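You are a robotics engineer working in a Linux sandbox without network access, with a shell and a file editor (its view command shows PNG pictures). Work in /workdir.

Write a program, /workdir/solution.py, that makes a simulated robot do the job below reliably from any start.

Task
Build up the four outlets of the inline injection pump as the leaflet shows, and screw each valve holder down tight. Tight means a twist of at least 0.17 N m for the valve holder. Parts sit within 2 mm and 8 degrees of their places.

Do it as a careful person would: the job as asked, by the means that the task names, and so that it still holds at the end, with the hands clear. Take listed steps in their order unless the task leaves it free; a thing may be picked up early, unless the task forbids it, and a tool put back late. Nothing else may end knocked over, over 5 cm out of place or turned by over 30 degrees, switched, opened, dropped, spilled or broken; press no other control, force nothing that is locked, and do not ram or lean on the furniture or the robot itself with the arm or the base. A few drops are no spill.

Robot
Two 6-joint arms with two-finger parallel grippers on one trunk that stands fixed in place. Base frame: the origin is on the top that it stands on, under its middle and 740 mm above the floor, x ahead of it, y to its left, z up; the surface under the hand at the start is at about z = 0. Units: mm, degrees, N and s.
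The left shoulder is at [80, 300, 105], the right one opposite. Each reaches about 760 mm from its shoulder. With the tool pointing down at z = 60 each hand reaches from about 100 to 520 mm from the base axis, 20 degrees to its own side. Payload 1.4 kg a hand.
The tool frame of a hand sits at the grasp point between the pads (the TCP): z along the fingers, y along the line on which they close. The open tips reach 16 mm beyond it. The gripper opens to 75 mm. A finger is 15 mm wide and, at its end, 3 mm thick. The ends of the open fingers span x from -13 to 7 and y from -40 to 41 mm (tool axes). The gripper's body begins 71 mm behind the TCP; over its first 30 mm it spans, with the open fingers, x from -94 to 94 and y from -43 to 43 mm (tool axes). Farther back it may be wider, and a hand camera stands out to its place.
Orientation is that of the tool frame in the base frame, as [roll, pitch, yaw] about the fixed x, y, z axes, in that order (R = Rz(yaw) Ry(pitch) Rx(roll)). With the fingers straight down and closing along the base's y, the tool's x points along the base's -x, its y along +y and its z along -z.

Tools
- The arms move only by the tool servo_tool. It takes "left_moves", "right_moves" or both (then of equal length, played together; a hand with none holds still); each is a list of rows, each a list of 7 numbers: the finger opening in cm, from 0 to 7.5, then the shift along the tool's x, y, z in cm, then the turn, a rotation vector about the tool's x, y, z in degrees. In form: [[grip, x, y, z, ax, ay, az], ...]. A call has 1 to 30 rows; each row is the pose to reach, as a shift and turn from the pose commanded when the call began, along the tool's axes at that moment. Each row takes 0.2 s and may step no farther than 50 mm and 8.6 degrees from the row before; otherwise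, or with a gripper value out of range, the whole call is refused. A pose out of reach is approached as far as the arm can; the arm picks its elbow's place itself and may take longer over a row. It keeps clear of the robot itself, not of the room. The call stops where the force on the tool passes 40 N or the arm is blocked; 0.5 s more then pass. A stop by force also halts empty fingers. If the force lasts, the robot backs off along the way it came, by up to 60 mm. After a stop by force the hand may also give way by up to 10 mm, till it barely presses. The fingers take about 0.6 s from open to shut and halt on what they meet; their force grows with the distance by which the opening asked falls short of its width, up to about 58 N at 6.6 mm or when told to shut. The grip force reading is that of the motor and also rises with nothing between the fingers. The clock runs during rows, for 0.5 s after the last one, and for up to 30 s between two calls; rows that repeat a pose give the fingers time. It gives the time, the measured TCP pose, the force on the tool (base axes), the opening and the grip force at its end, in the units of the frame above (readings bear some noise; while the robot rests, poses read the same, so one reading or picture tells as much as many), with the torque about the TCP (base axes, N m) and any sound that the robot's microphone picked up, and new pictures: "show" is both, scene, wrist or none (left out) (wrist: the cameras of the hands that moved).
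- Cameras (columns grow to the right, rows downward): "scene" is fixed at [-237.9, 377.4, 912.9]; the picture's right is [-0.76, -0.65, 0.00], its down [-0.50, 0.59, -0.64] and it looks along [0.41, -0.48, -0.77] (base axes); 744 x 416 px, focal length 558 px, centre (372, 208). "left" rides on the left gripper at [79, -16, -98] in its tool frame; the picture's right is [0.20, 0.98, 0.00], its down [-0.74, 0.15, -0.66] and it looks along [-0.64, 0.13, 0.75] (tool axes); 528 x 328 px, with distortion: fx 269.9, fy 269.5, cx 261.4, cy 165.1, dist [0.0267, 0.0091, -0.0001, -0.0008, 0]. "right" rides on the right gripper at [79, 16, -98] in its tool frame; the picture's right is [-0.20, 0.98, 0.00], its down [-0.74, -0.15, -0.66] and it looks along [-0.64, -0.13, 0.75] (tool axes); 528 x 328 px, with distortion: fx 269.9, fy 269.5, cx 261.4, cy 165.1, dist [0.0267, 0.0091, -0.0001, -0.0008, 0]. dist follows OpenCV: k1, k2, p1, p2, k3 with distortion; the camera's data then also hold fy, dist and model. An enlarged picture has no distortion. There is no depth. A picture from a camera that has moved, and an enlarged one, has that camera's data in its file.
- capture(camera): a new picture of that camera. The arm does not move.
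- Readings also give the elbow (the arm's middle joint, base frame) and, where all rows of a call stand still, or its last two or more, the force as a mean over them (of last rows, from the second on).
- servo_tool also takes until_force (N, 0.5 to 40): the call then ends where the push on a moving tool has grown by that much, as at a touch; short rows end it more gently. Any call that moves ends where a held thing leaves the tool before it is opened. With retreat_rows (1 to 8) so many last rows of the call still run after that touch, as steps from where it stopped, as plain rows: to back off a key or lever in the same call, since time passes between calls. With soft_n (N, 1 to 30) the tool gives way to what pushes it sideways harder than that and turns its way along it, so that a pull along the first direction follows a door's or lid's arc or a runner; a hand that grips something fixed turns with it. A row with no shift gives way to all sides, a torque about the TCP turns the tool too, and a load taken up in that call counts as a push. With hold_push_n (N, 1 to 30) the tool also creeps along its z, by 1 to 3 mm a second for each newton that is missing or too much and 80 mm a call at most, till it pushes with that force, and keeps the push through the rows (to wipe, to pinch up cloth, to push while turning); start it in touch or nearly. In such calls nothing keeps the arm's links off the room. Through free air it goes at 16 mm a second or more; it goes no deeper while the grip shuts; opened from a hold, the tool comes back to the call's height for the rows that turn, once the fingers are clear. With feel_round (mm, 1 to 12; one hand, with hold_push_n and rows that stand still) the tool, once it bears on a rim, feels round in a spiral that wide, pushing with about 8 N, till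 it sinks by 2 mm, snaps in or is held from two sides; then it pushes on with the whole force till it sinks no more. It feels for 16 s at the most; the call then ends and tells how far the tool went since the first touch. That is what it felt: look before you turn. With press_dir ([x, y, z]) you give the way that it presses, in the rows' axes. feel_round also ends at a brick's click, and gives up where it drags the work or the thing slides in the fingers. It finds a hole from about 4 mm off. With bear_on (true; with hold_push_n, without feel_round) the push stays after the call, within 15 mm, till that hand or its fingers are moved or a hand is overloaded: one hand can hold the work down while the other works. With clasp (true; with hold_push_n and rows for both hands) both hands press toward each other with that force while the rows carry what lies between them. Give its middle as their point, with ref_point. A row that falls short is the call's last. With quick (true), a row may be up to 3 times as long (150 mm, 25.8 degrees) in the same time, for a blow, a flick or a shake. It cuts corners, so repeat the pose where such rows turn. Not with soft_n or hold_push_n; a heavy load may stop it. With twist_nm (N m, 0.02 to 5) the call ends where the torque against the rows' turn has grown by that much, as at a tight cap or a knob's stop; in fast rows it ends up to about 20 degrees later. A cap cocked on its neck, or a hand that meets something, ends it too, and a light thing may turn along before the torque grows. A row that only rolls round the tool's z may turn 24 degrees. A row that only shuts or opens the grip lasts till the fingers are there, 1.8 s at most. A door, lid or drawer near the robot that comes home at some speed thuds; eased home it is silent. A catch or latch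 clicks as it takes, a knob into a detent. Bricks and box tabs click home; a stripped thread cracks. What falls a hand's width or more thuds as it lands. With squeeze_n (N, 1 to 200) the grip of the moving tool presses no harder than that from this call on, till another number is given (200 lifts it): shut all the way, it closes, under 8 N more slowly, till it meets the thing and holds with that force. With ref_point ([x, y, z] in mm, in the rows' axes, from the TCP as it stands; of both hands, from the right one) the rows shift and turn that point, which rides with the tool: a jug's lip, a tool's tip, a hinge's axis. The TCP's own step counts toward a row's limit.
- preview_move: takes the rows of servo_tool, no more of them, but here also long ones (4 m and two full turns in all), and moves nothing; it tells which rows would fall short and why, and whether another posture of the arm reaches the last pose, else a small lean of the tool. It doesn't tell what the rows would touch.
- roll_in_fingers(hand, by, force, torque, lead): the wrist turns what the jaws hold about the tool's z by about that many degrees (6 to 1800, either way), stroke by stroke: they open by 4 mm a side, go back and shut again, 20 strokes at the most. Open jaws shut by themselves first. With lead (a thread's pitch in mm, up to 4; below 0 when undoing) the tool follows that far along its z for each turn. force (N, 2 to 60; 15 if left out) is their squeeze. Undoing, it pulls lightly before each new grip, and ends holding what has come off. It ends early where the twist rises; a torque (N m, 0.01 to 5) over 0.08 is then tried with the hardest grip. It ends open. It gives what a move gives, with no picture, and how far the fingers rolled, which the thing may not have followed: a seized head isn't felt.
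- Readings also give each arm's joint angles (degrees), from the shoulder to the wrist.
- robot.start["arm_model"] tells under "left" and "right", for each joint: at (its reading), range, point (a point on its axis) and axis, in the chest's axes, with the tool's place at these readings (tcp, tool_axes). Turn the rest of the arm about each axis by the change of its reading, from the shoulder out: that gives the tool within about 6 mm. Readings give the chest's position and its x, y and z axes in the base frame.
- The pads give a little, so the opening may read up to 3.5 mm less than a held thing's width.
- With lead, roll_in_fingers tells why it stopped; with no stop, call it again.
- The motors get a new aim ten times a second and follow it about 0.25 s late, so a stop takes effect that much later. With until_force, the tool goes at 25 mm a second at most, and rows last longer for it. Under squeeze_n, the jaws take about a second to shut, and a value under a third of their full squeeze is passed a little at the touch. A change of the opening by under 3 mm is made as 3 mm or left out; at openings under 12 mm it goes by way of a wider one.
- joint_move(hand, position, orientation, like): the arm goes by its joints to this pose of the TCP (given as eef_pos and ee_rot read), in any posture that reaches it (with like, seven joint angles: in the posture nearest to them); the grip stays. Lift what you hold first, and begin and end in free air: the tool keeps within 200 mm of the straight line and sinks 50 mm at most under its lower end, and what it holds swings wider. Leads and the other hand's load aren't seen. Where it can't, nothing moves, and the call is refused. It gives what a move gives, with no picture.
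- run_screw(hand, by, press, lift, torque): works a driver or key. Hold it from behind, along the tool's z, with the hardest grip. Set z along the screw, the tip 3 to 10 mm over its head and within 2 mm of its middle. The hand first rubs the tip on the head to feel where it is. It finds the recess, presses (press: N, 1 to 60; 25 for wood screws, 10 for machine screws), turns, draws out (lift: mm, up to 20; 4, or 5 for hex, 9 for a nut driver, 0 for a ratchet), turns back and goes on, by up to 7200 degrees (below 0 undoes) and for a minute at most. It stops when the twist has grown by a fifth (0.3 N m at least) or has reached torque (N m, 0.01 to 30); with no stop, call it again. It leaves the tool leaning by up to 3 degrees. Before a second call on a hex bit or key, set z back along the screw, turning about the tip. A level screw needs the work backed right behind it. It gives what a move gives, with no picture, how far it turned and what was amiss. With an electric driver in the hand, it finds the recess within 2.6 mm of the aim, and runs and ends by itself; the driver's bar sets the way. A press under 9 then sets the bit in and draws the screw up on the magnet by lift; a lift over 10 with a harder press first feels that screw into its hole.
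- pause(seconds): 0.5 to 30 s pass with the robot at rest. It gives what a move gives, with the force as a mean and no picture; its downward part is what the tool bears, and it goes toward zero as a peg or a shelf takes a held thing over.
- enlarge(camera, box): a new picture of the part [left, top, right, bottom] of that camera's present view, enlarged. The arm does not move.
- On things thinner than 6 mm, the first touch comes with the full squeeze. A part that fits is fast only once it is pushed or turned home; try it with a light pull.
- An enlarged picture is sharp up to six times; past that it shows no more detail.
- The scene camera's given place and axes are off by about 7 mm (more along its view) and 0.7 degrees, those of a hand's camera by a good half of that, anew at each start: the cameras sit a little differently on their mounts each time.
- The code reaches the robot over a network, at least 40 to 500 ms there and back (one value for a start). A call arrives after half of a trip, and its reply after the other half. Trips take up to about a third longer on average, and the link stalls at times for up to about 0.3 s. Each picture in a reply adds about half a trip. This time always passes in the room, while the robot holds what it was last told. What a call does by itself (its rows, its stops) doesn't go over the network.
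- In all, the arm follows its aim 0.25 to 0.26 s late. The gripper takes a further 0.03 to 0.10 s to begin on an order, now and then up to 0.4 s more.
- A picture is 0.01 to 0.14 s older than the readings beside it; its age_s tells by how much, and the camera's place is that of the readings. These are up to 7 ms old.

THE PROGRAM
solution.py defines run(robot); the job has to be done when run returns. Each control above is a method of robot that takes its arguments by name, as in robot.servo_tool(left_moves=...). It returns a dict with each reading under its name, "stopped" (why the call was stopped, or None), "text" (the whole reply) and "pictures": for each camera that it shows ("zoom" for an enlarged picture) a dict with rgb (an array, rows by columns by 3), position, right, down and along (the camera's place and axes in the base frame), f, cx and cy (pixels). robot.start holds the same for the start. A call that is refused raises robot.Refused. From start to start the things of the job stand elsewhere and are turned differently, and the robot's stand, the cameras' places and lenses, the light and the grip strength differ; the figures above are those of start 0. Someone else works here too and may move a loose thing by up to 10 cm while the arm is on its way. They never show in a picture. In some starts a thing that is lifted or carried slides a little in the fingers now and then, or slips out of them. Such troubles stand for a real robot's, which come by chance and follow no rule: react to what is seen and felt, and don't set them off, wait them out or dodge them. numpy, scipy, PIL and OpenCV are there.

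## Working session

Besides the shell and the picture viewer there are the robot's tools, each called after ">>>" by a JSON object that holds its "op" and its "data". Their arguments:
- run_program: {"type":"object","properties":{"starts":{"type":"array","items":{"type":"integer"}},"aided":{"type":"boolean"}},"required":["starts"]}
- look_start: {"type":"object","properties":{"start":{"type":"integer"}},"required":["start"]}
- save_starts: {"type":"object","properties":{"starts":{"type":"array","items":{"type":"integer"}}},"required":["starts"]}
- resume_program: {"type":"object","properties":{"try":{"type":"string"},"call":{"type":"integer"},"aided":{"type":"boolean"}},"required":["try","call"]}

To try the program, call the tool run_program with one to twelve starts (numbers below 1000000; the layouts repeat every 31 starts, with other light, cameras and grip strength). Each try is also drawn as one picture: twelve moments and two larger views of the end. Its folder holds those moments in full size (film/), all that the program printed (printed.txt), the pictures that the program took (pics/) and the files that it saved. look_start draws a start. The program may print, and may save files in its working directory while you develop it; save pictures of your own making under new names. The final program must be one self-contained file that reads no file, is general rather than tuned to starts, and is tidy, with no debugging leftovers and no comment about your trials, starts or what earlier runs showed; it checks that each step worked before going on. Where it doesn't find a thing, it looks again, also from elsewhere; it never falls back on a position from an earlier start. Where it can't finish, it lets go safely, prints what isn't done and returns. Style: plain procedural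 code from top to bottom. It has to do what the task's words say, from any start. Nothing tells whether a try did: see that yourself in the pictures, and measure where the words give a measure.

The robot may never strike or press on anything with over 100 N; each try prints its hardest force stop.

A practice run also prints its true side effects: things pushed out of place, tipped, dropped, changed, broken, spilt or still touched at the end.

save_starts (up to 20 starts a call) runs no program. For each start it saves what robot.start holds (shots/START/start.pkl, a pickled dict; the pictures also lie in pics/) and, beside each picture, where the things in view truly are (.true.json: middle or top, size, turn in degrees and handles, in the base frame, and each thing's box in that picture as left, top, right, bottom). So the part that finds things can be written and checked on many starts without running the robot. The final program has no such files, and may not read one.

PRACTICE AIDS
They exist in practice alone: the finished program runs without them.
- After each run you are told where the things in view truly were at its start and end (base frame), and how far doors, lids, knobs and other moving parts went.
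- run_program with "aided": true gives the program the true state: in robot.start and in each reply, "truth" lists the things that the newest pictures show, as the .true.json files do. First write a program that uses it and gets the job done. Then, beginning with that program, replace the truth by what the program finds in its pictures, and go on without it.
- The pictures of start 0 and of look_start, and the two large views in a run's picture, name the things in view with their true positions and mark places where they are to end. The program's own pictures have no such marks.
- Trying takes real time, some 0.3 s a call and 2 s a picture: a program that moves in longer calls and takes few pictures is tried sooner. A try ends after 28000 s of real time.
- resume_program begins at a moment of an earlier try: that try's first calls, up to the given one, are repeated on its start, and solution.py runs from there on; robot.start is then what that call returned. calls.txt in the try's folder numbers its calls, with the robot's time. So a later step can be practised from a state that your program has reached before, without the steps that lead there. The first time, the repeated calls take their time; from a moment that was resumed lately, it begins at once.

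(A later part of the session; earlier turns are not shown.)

View /tmp/m2.png

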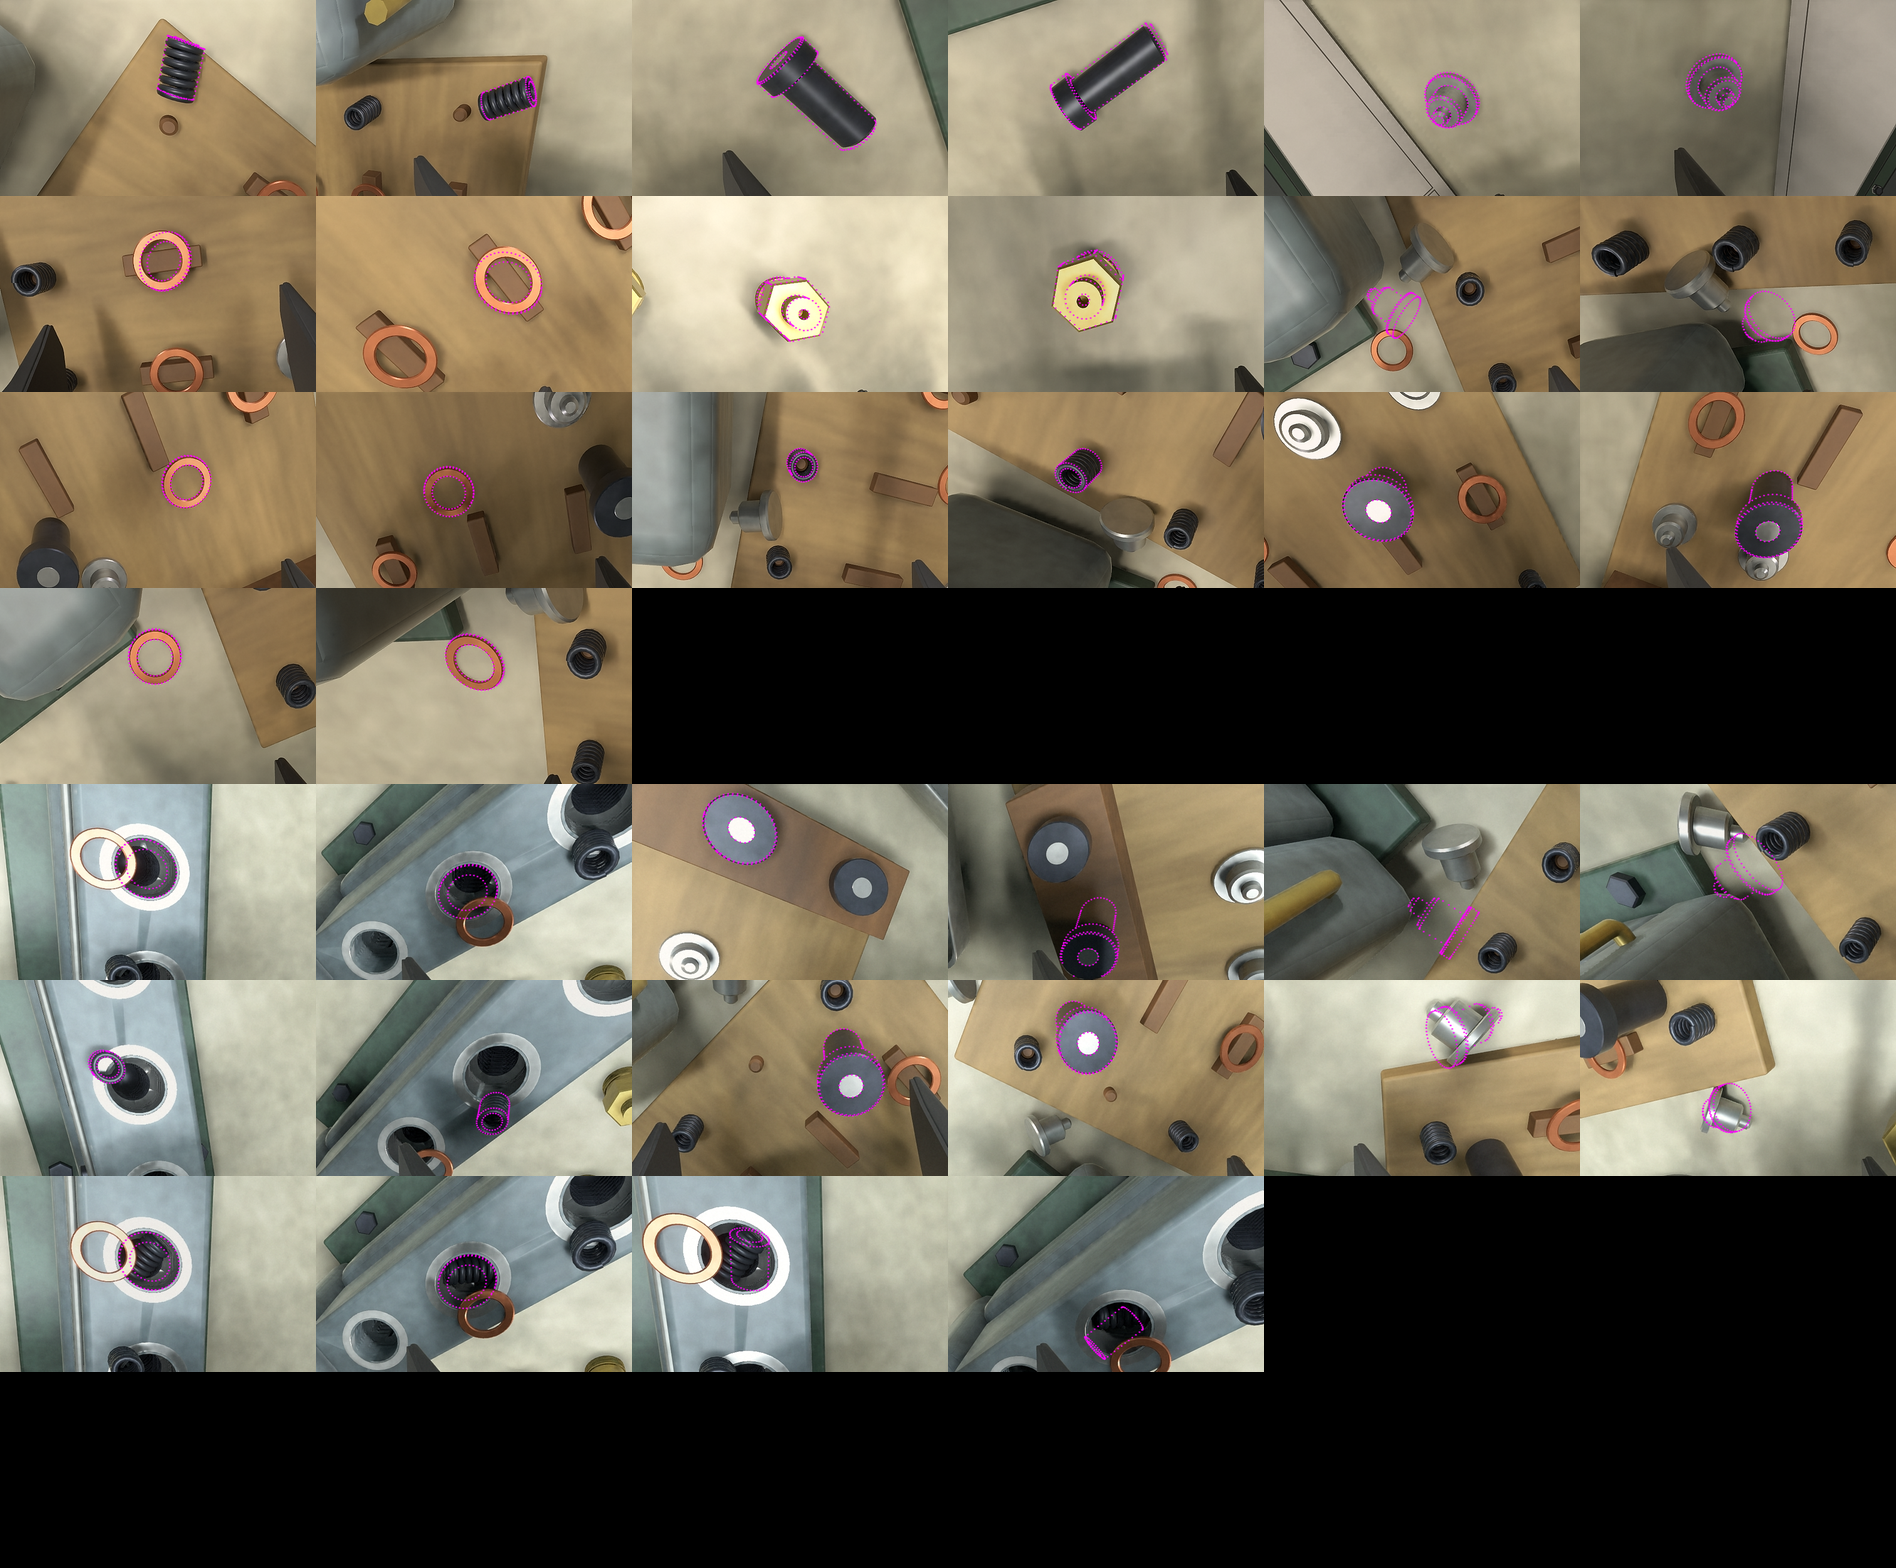

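```bash
cd /workdir && wc -l src/*.py && cat src/a_geometry.py src/b_shapes.py
```

```text
   81 src/a_geometry.py
  183 src/b_shapes.py
  198 src/c_vision.py
  109 src/d_arm.py
  207 src/e_moves.py
  188 src/f_looks.py
  198 src/g_survey.py
  132 src/h_plan.py
  248 src/i_handle.py
  174 src/j_search.py
   78 src/m_main.py
 1796 total
"""Build up the four outlets of the inline injection pump.

The scene camera finds the pump, the parts board and the leaflets. The hand camera fits edge models of them to
calibrate the arm, and to line up each part with its bore. Units are mm, degrees and N.
"""
import functools
import itertools
from types import SimpleNamespace

import cv2
import numpy as np
from numpy.linalg import inv, norm
from scipy.spatial import ConvexHull
from scipy.spatial.transform import Rotation

S = SimpleNamespace()


def need(condition, trouble):
    if not condition:
        raise RuntimeError(trouble)


# ---------------------------------------------------------------- poses

def pose(position=(0, 0, 0), turn=(0, 0, 0)):
    """A 4x4 pose from a position and a rotation vector."""
    T = np.eye(4)
    T[:3, :3] = cv2.Rodrigues(np.radians(np.asarray(turn, float)))[0]
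    T[:3, 3] = position
    return T


def flat(x, y, z=0.0, yaw=0.0):
    return pose((x, y, z), (0, 0, yaw))


def shifted(T, dz):
    return pose((0, 0, dz)) @ T


def twist(v):
    return pose(v[:3], v[3:])


def untwist(T):
    return np.r_[T[:3, 3], Rotation.from_matrix(T[:3, :3]).as_rotvec(degrees=True)]


def apply(T, points):
    return np.asarray(points, float) @ T[:3, :3].T + T[:3, 3]


def unit(v):
    return v / (norm(v, axis=-1, keepdims=True) + 1e-12)


def yaw_of(T):
    return np.degrees(np.arctan2(T[1, 0], T[0, 0]))


def lean_of(T):
    return np.degrees(np.arccos(np.clip(T[2, 2], -1, 1)))


def level(T, z):
    """The upright pose at height z that is nearest to T."""
    return flat(T[0, 3], T[1, 3], z, yaw_of(T))


def wrap(angle, period=360.0):
    return (angle + period / 2) % period - period / 2


def from_axes(x, y, z, position):
    u, _, v = np.linalg.svd(np.c_[x, y, z].astype(float))
    T = pose(position)
    T[:3, :3] = u @ v
    return T


# ---------------------------------------------------------------- shapes
# A shape has edges (rings, lines and rods, whose outline depends on the view), convex solids that hide things and
# stand in the hand's way, and marks: the level edges by which it is swept for.

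def shape(edges, bodies, marks=None, step=2.5):
    bodies = [np.asarray(points, float) for points in bodies]
    corners = np.vstack(bodies) if bodies else np.zeros((1, 3))
    middle = (corners.min(0) + corners.max(0)) / 2
    return SimpleNamespace(edges=edges, marks=marks, step=step, corners=corners, middle=middle,
                           radius=norm(corners - middle, axis=1).max(),
                           solids=[np.unique(ConvexHull(points).equations.round(5), axis=0) for points in bodies])


def box(x0, x1, y0, y1, z0, z1):
    return [(x, y, z) for x in (x0, x1) for y in (y0, y1) for z in (z0, z1)]


def polygon(r, z, sides):
    return [(r * np.cos(a), r * np.sin(a), z) for a in np.arange(sides) * 2 * np.pi / sides]


def post(r, z0, z1, sides=20):
    return polygon(r, z0, sides) + polygon(r, z1, sides)


def ring(r, z, x=0.0, y=0.0):
    return [('ring', np.array([x, y, z], float), r)]


def line(a, b):
    return [('line', np.array(a, float), np.array(b, float))]


def rod(a, b, r, outward=None):
    return [('rod', np.array(a, float), np.array(b, float), r, outward)]


def loop(points):
    return sum((line(a, b) for a, b in zip(points, points[1:] + points[:1])), [])


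def rectangle(x0, x1, y0, y1, z):
    return loop([(x0, y0, z), (x1, y0, z), (x1, y1, z), (x0, y1, z)])


def rounded_block(x, y, z0, z1, r):
    """The top and upright edges of a block with rounded edges."""
    edges = []
    for s in (1, -1):
        edges += rod((r - x, s * (y - r), z1 - r), (x - r, s * (y - r), z1 - r), r, (0, s, 1))
        edges += rod((s * (x - r), r - y, z1 - r), (s * (x - r), y - r, z1 - r), r, (s, 0, 1))
        for t in (1, -1):
            edges += rod((s * (x - r), t * (y - r), z0), (s * (x - r), t * (y - r), z1 - r), r, (s, t, 0))
    return edges


def turned(pieces, edges=(), bodies=(), step=1.4):
    """A turned part, from the convex pieces of its profile, each a list of (radius, height), and what else it has."""
    edges = list(edges)
    for piece in pieces:
        edges += sum((ring(r, z) for r, z in piece), [])
        for (r, low), (next_r, high) in zip(piece, piece[1:]):
            if r == next_r and high - low > 2.2:
                edges += rod((0, 0, low + 0.5), (0, 0, high - 0.5), r)
    return shape(edges, [sum((polygon(r, z, 20) for r, z in piece), []) for piece in pieces] + list(bodies), step=step)


def outline(edges, step, eye):
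    """Points along the edges as seen from the eye, and the edges' directions there."""
    points, ways = [], []
    for kind, a, b, *rest in edges:
        if kind == 'ring':
            n = max(10, int(2 * np.pi * b / step))
            c, s = np.cos((np.arange(n) + 0.5) * 2 * np.pi / n), np.sin((np.arange(n) + 0.5) * 2 * np.pi / n)
            points.append(a + b * np.array([c, s, 0 * c]).T)
            ways.append(np.array([-s, c, 0 * c]).T)
            continue
        n, way = max(2, int(norm(b - a) / step / 1.5)), unit(b - a)
        along = a + np.outer((np.arange(n) + 0.5) / n, b - a)
        shifts = [np.zeros(3)]
        if kind == 'rod':
            r, outward = rest
            toward = eye - a - way * (way @ (eye - a))
            c = min(0.999, r / (norm(toward) + 1e-9))
            across = np.sqrt(1 - c * c) * np.cross(way, unit(toward))
            normals = [c * unit(toward) + s * across for s in (1, -1)]
            shifts = [r * m for m in normals if outward is None or m @ outward > 1]
        for shift in shifts:
            points.append(along + shift)
            ways.append(np.tile(way, (n, 1)))
    return np.vstack(points), np.vstack(ways)


def hidden(points, eye, things):
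    """Which points the things (pose, shape) hide from the eye."""
    out, rays = np.zeros(len(points), bool), unit(points - eye)
    for T, form in things:
        middle = apply(T, form.middle) - eye
        near = ~out & (middle @ middle - (rays @ middle) ** 2 < form.radius ** 2)
        if not near.any():
            continue
        p, e = apply(inv(T), points[near]), apply(inv(T), eye)
        hit = np.zeros(len(p), bool)
        for planes in form.solids:
            start = p @ planes[:, :3].T + planes[:, 3] + 0.06
            rate = (e - p) @ planes[:, :3].T
            t = -start / np.where(np.abs(rate) < 1e-9, 1e-9, rate)
            hit |= np.where(rate < 0, t, 0).max(1).clip(0) < np.where(rate >= 0, t, 1).min(1).clip(max=1)
        if form is PUMP:
            mouth = p + (e - p) * (-p[:, 2:] / (e[2] - p[:, 2:]))
            for u in BORES:
                hit &= ~((norm(p[:, :2] - (u, 0), axis=1) < 11.4) & (norm(mouth[:, :2] - (u, 0), axis=1) < 10.9))
        out[near] = hit
    return out


def distances(points, things, most=60.0):
    """How far each point lies outside the things, or a little less."""
    best = np.full(len(points), float(most))
    for T, form in things:
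        if norm(points - apply(T, form.middle), axis=1).min() < form.radius + most:
            p = apply(inv(T), points)
            for planes in form.solids:
                best = np.minimum(best, (p @ planes[:, :3].T + planes[:, 3]).max(1))
    return best


@functools.cache
def fingers(width, margin):
    """The two fingers and the gripper's body in the tool frame, grown by a margin."""
    bodies = [box(-60, 12, -70, 70, -92, -62)]
    for s in (1, -1):
        for sections in ([(15.5 + margin, -6, 3.0), (-5, -22, 6.6)], [(-5, -22, 6.6), (-66, -80, 30)]):
            bodies.append([(x, s * y, z) for z, back, thick in sections for x in (6.7 + margin, back - margin)
                           for y in (width / 2 - margin, width / 2 + thick + margin)])
    return shape([], bodies)


# The fingertips' reach beyond the tool's origin, and the turn that points the fingers down.
TIP = 17.5
FLIP = pose(turn=(0, 180, 0))

# The pump's frame lies in its top face, x along the bores and away from the governor.
PUMP_TOP = 125.5
BORES = (-75.0, -25.0, 25.0, 75.0)
MOUTHS = sum((ring(11.45, 0, u) for u in BORES), [])
PUMP = shape(
    MOUTHS + sum((ring(16.5, 0.2, u) for u in BORES), []) + rounded_block(105, 24, -58, 0, 3)
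    + rectangle(-119.5, 119.5, -54.7, 54.7, -113),
    [box(-104, 104, -23, 23, -110, -0.1), box(-104, 104, -32, 32, -113, -61), box(-89, 89, -27, 0, -60, -24),
     box(-149, -105, -36, 36, -113, -15), box(100, 142, -27, 27, -113, -61), box(-119, 119, -54, 54, -126, -113.3)],
    MOUTHS * 2 + rectangle(-104, 104, -23, 23, 0) + rectangle(-147, -108, -34, 34, -15)
    + line((-110, -55, -113), (110, -55, -113)))

# The parts' frames lie at their feet, z up.
BARREL = turned([[(6.5, 0), (8, 1.5), (8, 38.6)], [(11, 38.9), (11, 46.8), (10.5, 47.3)]], ring(4, 47.4))
VALVE = turned([[(11, 0.3), (11, 3.6), (10.8, 4.3)], [(7, 4.3), (7, 15.05), (6.1, 16.35)],
                [(3, 16.35), (3, 20.9), (1.85, 22.3)]])
WASHER = turned([[(11.1, 0.4), (11.1, 1.65)]], ring(7.45, 1.75) + ring(7.45, 0.3))
SPRING = turned([[(5.75, 1.2), (5.75, 17.9)]], ring(3.75, 18.3) + ring(3.75, 0.8), step=1.0)
HOLDER = turned(
    [[(11, 0), (11, 10)], [(6, 36), (6, 47)]],
    ring(1.7, 47.1) + loop(polygon(12.7, 35.5, 6)) + loop(polygon(12.7, 17, 6))
    + sum((line(a, a[:2] + (35,)) for a in polygon(12.7, 18, 6)), []),
    [post(12.7, 17, 35.5, 6), post(10.5, 10, 17)])

# The board's frame lies on the table under its middle; the rows of parts follow each other along x.
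COLUMNS = (-67.5, -22.5, 22.5, 67.5)
BOARD = shape(
    rectangle(-100, 100, -95, 95, 11.7) + rectangle(-95, -61, -90, 90, 44)
    + sum((rectangle(15, 45, v - 4, v + 4, 20) for v in COLUMNS), []),
    [box(-95, -61, -90, 90, 0, 44), box(-99, 99, -94, 94, 0, 11.7)] + [box(15, 45, v - 4, v + 4, 11, 20) for v in COLUMNS],
    rectangle(-100, 100, -95, 95, 12) + rectangle(-95, -61, -90, 90, 44)
    + sum((ring(11, 59, -78, v) + ring(11, 16, -22, v) + ring(11, 20, 30, v) + ring(6, 26, 80, v) for v in COLUMNS), []))

CROWN = shape([], [box(-88, 88, -13, 13, 0, 45)])
IDLE_ARM = shape([], [post(50, 0, 450)])
TABLE = shape([], [box(-900, 900, -1200, 1200, -50, 0)])
MAST = shape([], [post(50, 0, 80), post(25, 0, 700)])
ARM_FOOT = shape([], [post(42, 0, 110), box(-40, 40, -100, 100, 0, 8)])
LEAFLETS = shape([], [[(x + 0.55 * z, y, z) for x in (0, 300) for y in (-900, 900) for z in (0, 270)]])
```

```bash
cd /workdir && cat src/c_vision.py src/d_arm.py
```

```text
# ---------------------------------------------------------------- pictures

def features(rgb, blur):
    """Brightness and two colour contrasts, scaled so that their edges count about alike."""
    im = cv2.GaussianBlur(rgb.astype('f4'), (0, 0), blur)
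    log = np.log(im + 12)
    return np.dstack([np.sqrt(im.mean(2) + 10) / 5.5, 1.2 * (log[..., 0] - log[..., 2]),
                      2.5 * (log[..., 1] - log.mean(2))]).astype('f4')


def gradients(im):
    return cv2.Sobel(im, -1, 1, 0) / 8, cv2.Sobel(im, -1, 0, 1) / 8


def prepare(raw, camera=None):
    """A picture without distortion, with its gradients and its camera's pose."""
    rgb, f, centre = np.asarray(raw['rgb']), raw['f'], np.array([raw['cx'], raw['cy']]) - 0.5
    if 'dist' in raw:
        K = np.array([[f, 0, centre[0]], [0, raw['fy'], centre[1]], [0, 0, 1]])
        plain = np.array([[f, 0, centre[0]], [0, f, centre[1]], [0, 0, 1]])
        maps = cv2.initUndistortRectifyMap(K, np.array(raw['dist'], float), None, plain, rgb.shape[1::-1], cv2.CV_32FC1)
        rgb = cv2.remap(rgb, *maps, cv2.INTER_CUBIC, borderMode=cv2.BORDER_REPLICATE)
    if camera is None:
        camera = from_axes(raw['right'], raw['down'], raw['along'], raw['position'])
    im = features(rgb, 0.8)
    gx, gy = gradients(im)
    return SimpleNamespace(rgb=rgb, im=im, gx=gx, gy=gy, f=f, centre=centre, camera=camera, cover=[])


def project(pic, points):
    p = apply(inv(pic.camera), points)
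    return p[..., :2] / np.maximum(p[..., 2:], 1) * pic.f + pic.centre


def in_view(pic, points, margin=6):
    uv = project(pic, points)
    ahead = apply(inv(pic.camera), points)[..., 2] > 20
    return ahead & (uv > margin).all(-1) & (uv < np.array(pic.rgb.shape[1::-1]) - 1 - margin).all(-1)


def sample(im, uv):
    return cv2.remap(im, uv.astype('f4'), None, cv2.INTER_LINEAR)


def seen_edges(pic, things, others):
    """The things' edge points that the picture can show, with their pixels and their normals in the picture."""
    eye, points, ways = pic.camera[:3, 3], [], []
    for T, form in things:
        p, w = outline(form.edges, form.step, apply(inv(T), eye))
        points.append(apply(T, p))
        ways.append(w @ T[:3, :3].T)
    points, ways = np.vstack(points), np.vstack(ways)
    keep = in_view(pic, points)
    keep[keep] = ~hidden(points[keep], eye, things + others + pic.cover)
    return points[keep], ways[keep]


def normals_of(pic, points, ways):
    uv = project(pic, points)
    t = unit(project(pic, points + 0.1 * ways) - uv)
    return uv, np.c_[t[:, 1], -t[:, 0]]


def contrast(pic, uv, normals):
    """The strength of edges across the normals at uv (points by places by 2)."""
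    return norm(sample(pic.gx, uv) * normals[:, None, :1] + sample(pic.gy, uv) * normals[:, None, 1:], axis=2)


def nearest_edges(pic, uv, normals, reach):
    """How far along each normal the likeliest edge lies, and how clear it is."""
    steps = np.arange(-reach - 1, reach + 1.01, 0.5)
    places = uv[:, None] + normals[:, None] * steps[:, None]
    g = sum(contrast(pic, places + k * normals[:, None, ::-1] * (-1, 1), normals) for k in (-1.5, 0, 1.5)) / 3
    peaks = (g[:, 1:-1] >= g[:, :-2]) & (g[:, 1:-1] > g[:, 2:])
    merit = peaks * np.sqrt(g[:, 1:-1]) * np.exp(-0.5 * (steps[1:-1] / (0.7 * reach)) ** 2)
    i, j = np.arange(len(uv)), merit.argmax(1) + 1
    a, b, c = g[i, j - 1], g[i, j], g[i, j + 1]
    offset = steps[j] + np.clip(0.25 * (a - c) / np.minimum(a - 2 * b + c, -1e-9), -0.5, 0.5)
    return offset, (merit.max(1) > 0) * b * b / (b * b + 0.015 ** 2)


def support(pic, uv, normals):
    """From about 0 to 1 for each point: is there an edge that runs its way?"""
    across = contrast(pic, uv[:, None], normals)[:, 0] ** 2
    along = contrast(pic, uv[:, None], normals[:, ::-1] * (-1, 1))[:, 0] ** 2
    return (across - along) / (across + along + 0.02 ** 2)


def fit(pics, things, others, pivot, sigma, reaches):
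    """Move the things as one, about the pivot, till their edges lie on those in the pictures.

    sigma tells how far each of the six motions is to be expected; reaches are the search distances (mm), round by
    round. Gives the motion, what the pictures alone tell about it, and a score for the match.
    """
    prior, x = np.diag(1 / np.square(np.asarray(sigma, float))), np.zeros(6)
    motion, info, seen = np.eye(4), np.zeros((6, 6)), []
    for k, reach in enumerate(reaches):
        if k % 3 == 0:
            moved = [(motion @ T, form) for T, form in things]
            seen = [(pic, *seen_edges(pic, moved, others), inv(motion)) for pic in pics]
            seen = [entry for entry in seen if len(entry[1]) > 3]
        info, pull, frame = np.zeros((6, 6)), -prior @ x, motion @ pivot
        for pic, points, ways, back in seen:
            points = apply(motion @ back, points)
            uv, normals = normals_of(pic, points, ways)
            p = apply(inv(pic.camera), points)
            pixels = max(1.5, reach * pic.f / np.median(p[:, 2]))
            offset, weight = nearest_edges(pic, uv, normals, pixels)
            weight = weight / (1 + (3 * offset / pixels) ** 2) / max(0.6, pixels / 3) ** 2
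            g = np.c_[normals, -(normals * p[:, :2]).sum(1) / p[:, 2]] * pic.f / p[:, 2:] @ pic.camera[:3, :3].T
            J = np.c_[g @ frame[:3, :3], np.radians(np.cross(points - frame[:3, 3], g)) @ frame[:3, :3]]
            info += J.T @ (J * weight[:, None])
            pull += J.T @ (weight * offset)
        x += np.linalg.solve(info + prior, pull)
        motion = pivot @ twist(x) @ inv(pivot)
    marks = [support(pic, *normals_of(pic, apply(motion @ back, points), ways)) for pic, points, ways, back in seen]
    marks = np.concatenate(marks + [np.zeros(5)])
    return SimpleNamespace(motion=motion, x=x, info=info, score=marks.mean(), count=len(marks) - 5)


def grid(centre, half, cell, z):
    xs, ys = (centre[k] + np.arange(-round(half[k] / cell), round(half[k] / cell) + 1) * cell for k in (0, 1))
    return np.dstack(np.meshgrid(xs, ys) + (np.full((len(ys), len(xs)), z),))


def directions(im):
    """The direction of the edges in a picture, as a doubled angle."""
    gx, gy = gradients(im)
    field = np.dstack([(gx * gx - gy * gy).sum(2), 2 * (gx * gy).sum(2)])
    return field / ((gx * gx + gy * gy).sum(2, keepdims=True) + 0.03 ** 2)


def align(pic, things, others, reach):
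    """The turn about the camera, by up to reach degrees, and step along its view that fit the things to the picture."""
    points, ways = seen_edges(pic, things, others)
    if len(points) < 10:
        return np.eye(4)
    points, ways = (a[::1 + len(points) // 700] for a in (points, ways))
    x, y = normals_of(pic, points, ways)[1].T
    field, best = cv2.GaussianBlur(directions(pic.im), (0, 0), 1.6), (-np.inf, None)
    turns = np.array([pose(turn=turn) for turn in grid((0, 0), (reach, reach), 0.6, 0).reshape(-1, 3)])
    for step in (flat(0, 0, z, roll) for z in (-12, 0, 12) for roll in (-5, -2.5, 0, 2.5, 5)):
        p = apply(step @ inv(pic.camera), points) @ turns[:, :3, :3].transpose(0, 2, 1)
        scores = (sample(field, p[..., :2] / p[..., 2:] * pic.f + pic.centre) * np.c_[x * x - y * y, 2 * x * y]).sum((1, 2))
        best = max(best, (scores.max(), turns[scores.argmax()] @ step), key=lambda found: found[0])
    return pic.camera @ best[1] @ inv(pic.camera)


def edge_field(pics, places, cell):
    """The direction of edges over a level grid of places, as the pictures show it."""
    total, count = 0, 0
    for pic in pics:
        pixels = cell * pic.f / norm(places.mean((0, 1)) - pic.camera[:3, 3])
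        field = directions(sample(cv2.GaussianBlur(pic.im, (0, 0), max(0.3, 0.4 * pixels)), project(pic, places)))
        valid = cv2.erode(in_view(pic, places, 2).astype('u1'), None)[..., None]
        total = total + valid * field
        count = count + valid
    return cv2.GaussianBlur((total / np.maximum(count, 1)).astype('f4'), (0, 0), 0.6)


def match(field, points, ways, size):
    """How well edges through the points (in cells, within size) match the field, at each shift."""
    cells, (x, y) = np.round(points[:, :2]).astype(int).clip(-size, size) + size, unit(ways[:, :2]).T
    stamp = np.zeros((2 * size + 1, 2 * size + 1, 2), 'f4')
    np.add.at(stamp, (cells[:, 1], cells[:, 0]), np.c_[y * y - x * x, -2 * x * y])
    return cv2.matchTemplate(field, stamp, cv2.TM_CCORR)


def sweep(pics, form, centre, half, cell, yaws):
    """The upright pose within half of the centre at which the thing's marks match best."""
    points, ways = outline(form.marks, cell, np.zeros(3))
    size = int(norm(points[:, :2], axis=1).max() / cell) + 2
    layers = [(points[:, 2] == h, edge_field(pics, grid(centre, np.add(half, size * cell), cell, centre[2] + h), cell))
              for h in np.unique(points[:, 2])]
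    scores = np.array([sum(match(field, apply(turn, points[k]) / cell, apply(turn, ways[k]), size) for k, field in layers)
                       for turn in (flat(0, 0, 0, yaw) for yaw in yaws)])
    n, i, j = np.unravel_index(scores.argmax(), scores.shape)
    return flat(*(centre[:2] + (np.array([j, i]) - (np.array(scores.shape[:0:-1]) - 1) / 2) * cell), centre[2], yaws[n])


def colours(pic, points):
    """The picture's brightness and colour contrasts at the points."""
    return sample(pic.im, project(pic, points)[None])[0] if len(points) else np.zeros((0, 3))


def changes(pic, before):
    """Where the picture differs from an earlier one from the same posture, apart from the exposure and soft shadows."""
    grey = [cv2.cvtColor(p.rgb, cv2.COLOR_RGB2GRAY) for p in (pic, before)]
    flow = cv2.DISOpticalFlow_create(cv2.DISOPTICAL_FLOW_PRESET_MEDIUM).calc(*grey, None)
    pixels = np.dstack(np.meshgrid(*map(np.arange, grey[0].shape[::-1]))) + cv2.GaussianBlur(flow, (0, 0), 6)
    now, then = pic.im, sample(before.im, pixels.clip(0, np.array(grey[0].shape[::-1]) - 1))
    then[..., 0] *= np.median(now[..., 0] / then[..., 0])
    then += (cv2.medianBlur((128.5 + 100 * (now - then)).clip(0, 255).astype('u1'), 91) - np.float32(128)) / 100
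    beyond = [np.maximum(a - cv2.dilate(b, None), cv2.erode(b, None) - a) for a, b in ((now, then), (then, now))]
    changed = (norm(np.maximum(*beyond).clip(0), axis=2) > 0.11).astype('u1')
    return cv2.morphologyEx(cv2.medianBlur(changed, 3), cv2.MORPH_CLOSE, None)


# ---------------------------------------------------------------- the arm's model and its calibration
# The calibration holds six joint offsets, six joint compliances, a twist of the tool and the stand's height and lean.

JOINTS = [0, 1, 3, 4, 5, 6]
EXPECTED = np.r_[[2.5] * 6, 0.01, 0.5, 0.5, 0.8, 0.8, 0.01, 1, 0.5, 1, 0.4, 0.4, 0.4, 1.5, 0.3, 0.3]
PLAY = np.diag(np.square([0.5, 0.5, 0.5, 0.15, 0.15, 0.15]))


def arm_of(hand):
    m, start = S.robot.start['arm_model'][hand], S.robot.start
    return SimpleNamespace(
        hand=hand, chest=from_axes(*start['chest axes'], start['chest position']), zero=np.array(m['at'])[JOINTS],
        axes=unit(np.array(m['axis'])[JOINTS]), points=np.array(m['point'])[JOINTS],
        limits=np.array(m['range'])[JOINTS].T, tool=from_axes(*m['tool_axes'], m['tcp']))


def chain(q):
    """The tool's pose at joint angles q, the joints' points, and the tool's motion for a degree of each joint."""
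    arm, T, axes, points = S.arm, S.arm.chest, [], []
    for axis, point, angle in zip(arm.axes, arm.points, q - arm.zero):
        axes.append(T[:3, :3] @ axis)
        points.append(apply(T, point))
        step = pose(turn=axis * angle)
        step[:3, 3] = point - step[:3, :3] @ point
        T = T @ step
    T = T @ arm.tool
    axes, points = np.array(axes), np.array(points)
    return T, points, np.c_[np.radians(np.cross(axes, T[:3, 3] - points)) @ T[:3, :3], axes @ T[:3, :3]].T


def adjoint(T):
    R = T[:3, :3]
    return np.block([[R, np.radians(np.cross(T[:3, 3], R.T).T)], [0 * R, R]])


def true_chain(q):
    """As chain, for where the calibrated working arm truly is; also how that depends on the calibration."""
    T, p, J = chain(q)
    axes = J[3:].T @ T[:3, :3].T
    masses = np.array([0, 1.3, 1.0, 0.45, 0.4, 0.7])
    centres = np.vstack([(p[:4] + p[1:5]) / 2, p[5], apply(T, (-43, 0, -90))])
    moment = np.cumsum((masses[:, None] * centres)[::-1], 0)[::-1] - np.cumsum(masses[::-1])[::-1, None] * p
    load = (np.cross(moment, (0, 0, -9.81e-3)) * axes).sum(1)
    T, p, J = chain(q + S.cal[:6] + S.cal[6:12] * load)
    T = pose((0, 0, S.cal[18]), (*S.cal[19:21], 0)) @ T @ twist(S.cal[12:18])
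    return T, p, J, np.c_[J, J * load, np.eye(6), adjoint(inv(T))[:, 2:5]]


def tool_at(q):
    return S.fix @ true_chain(q)[0]


def solve(model, goal, q, limits):
    """Joint angles near q at which the model's tool is at the goal, or None."""
    for _ in range(25):
        T, _, J = model(q)[:3]
        error = untwist(inv(T) @ goal)
        if norm(error) < 0.01:
            return q
        step = np.linalg.solve(J.T @ J + 1e-4 * np.eye(6), J.T @ error)
        new = np.clip(q + step * min(1, 30 / np.abs(step).max()), *limits)
        if norm(new - q) < 1e-4:
            break
        q = new
    return None


def joints_for(goal, q=None, margin=1.0):
    """Joint angles that put the working tool truly at the goal, or None."""
    goal = inv(S.fix) @ goal
    if q is None:
        heading = bearing(goal[:3, 3])
        side = np.sign(S.arm.axes[0, 2])
        q = np.r_[side * heading, 15, 80, 60, 90, side * np.clip(wrap(heading - yaw_of(goal) + 180), -110, 110)]
    return solve(true_chain, goal, q, S.arm.limits + [[margin], [-margin]])


def foot_of(arm):
    return apply(arm.chest, arm.points[0]) * (1, 1, 0)


def bearing(point):
    x, y, _ = point - foot_of(S.arm)
    return np.degrees(np.arctan2(y, x))


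def calibrate():
    """Fit the calibration and the poses of pump and board to all sightings of them."""
    n = len(EXPECTED)
    anchors = list({id(s.anchor): s.anchor for s in S.sightings}.values())
    for tolerance in (3000, 1000, 300, 100, 40, 40, 40):
        H = np.diag(1 / np.square(np.r_[EXPECTED, np.tile([14, 14, 0.7, 5], len(anchors))]))
        pull = H @ np.r_[-S.cal, np.ravel([untwist(inv(a.pose) @ a.spotted)[[0, 1, 2, 5]] for a in anchors])]
        for s in S.sightings:
            T, _, _, by_cal = true_chain(s.q)
            k = n + 4 * [a is s.anchor for a in anchors].index(True)
            J = np.zeros((6, len(H)))
            J[:, :n], J[:, k:k + 4] = by_cal, -adjoint(inv(s.tool))[:, (0, 1, 2, 5)]
            error = untwist(inv(T) @ s.anchor.pose @ s.tool)
            W = s.weight / (1 + error @ s.weight @ error / tolerance)
            H += J.T @ W @ J
            pull += J.T @ W @ error
        x = np.linalg.solve(H, pull)
        S.cal = S.cal + x[:n]
        for a, d in zip(anchors, x[n:].reshape(-1, 4)):
            a.pose = a.pose @ flat(*d)
    S.fix = np.eye(4)
```

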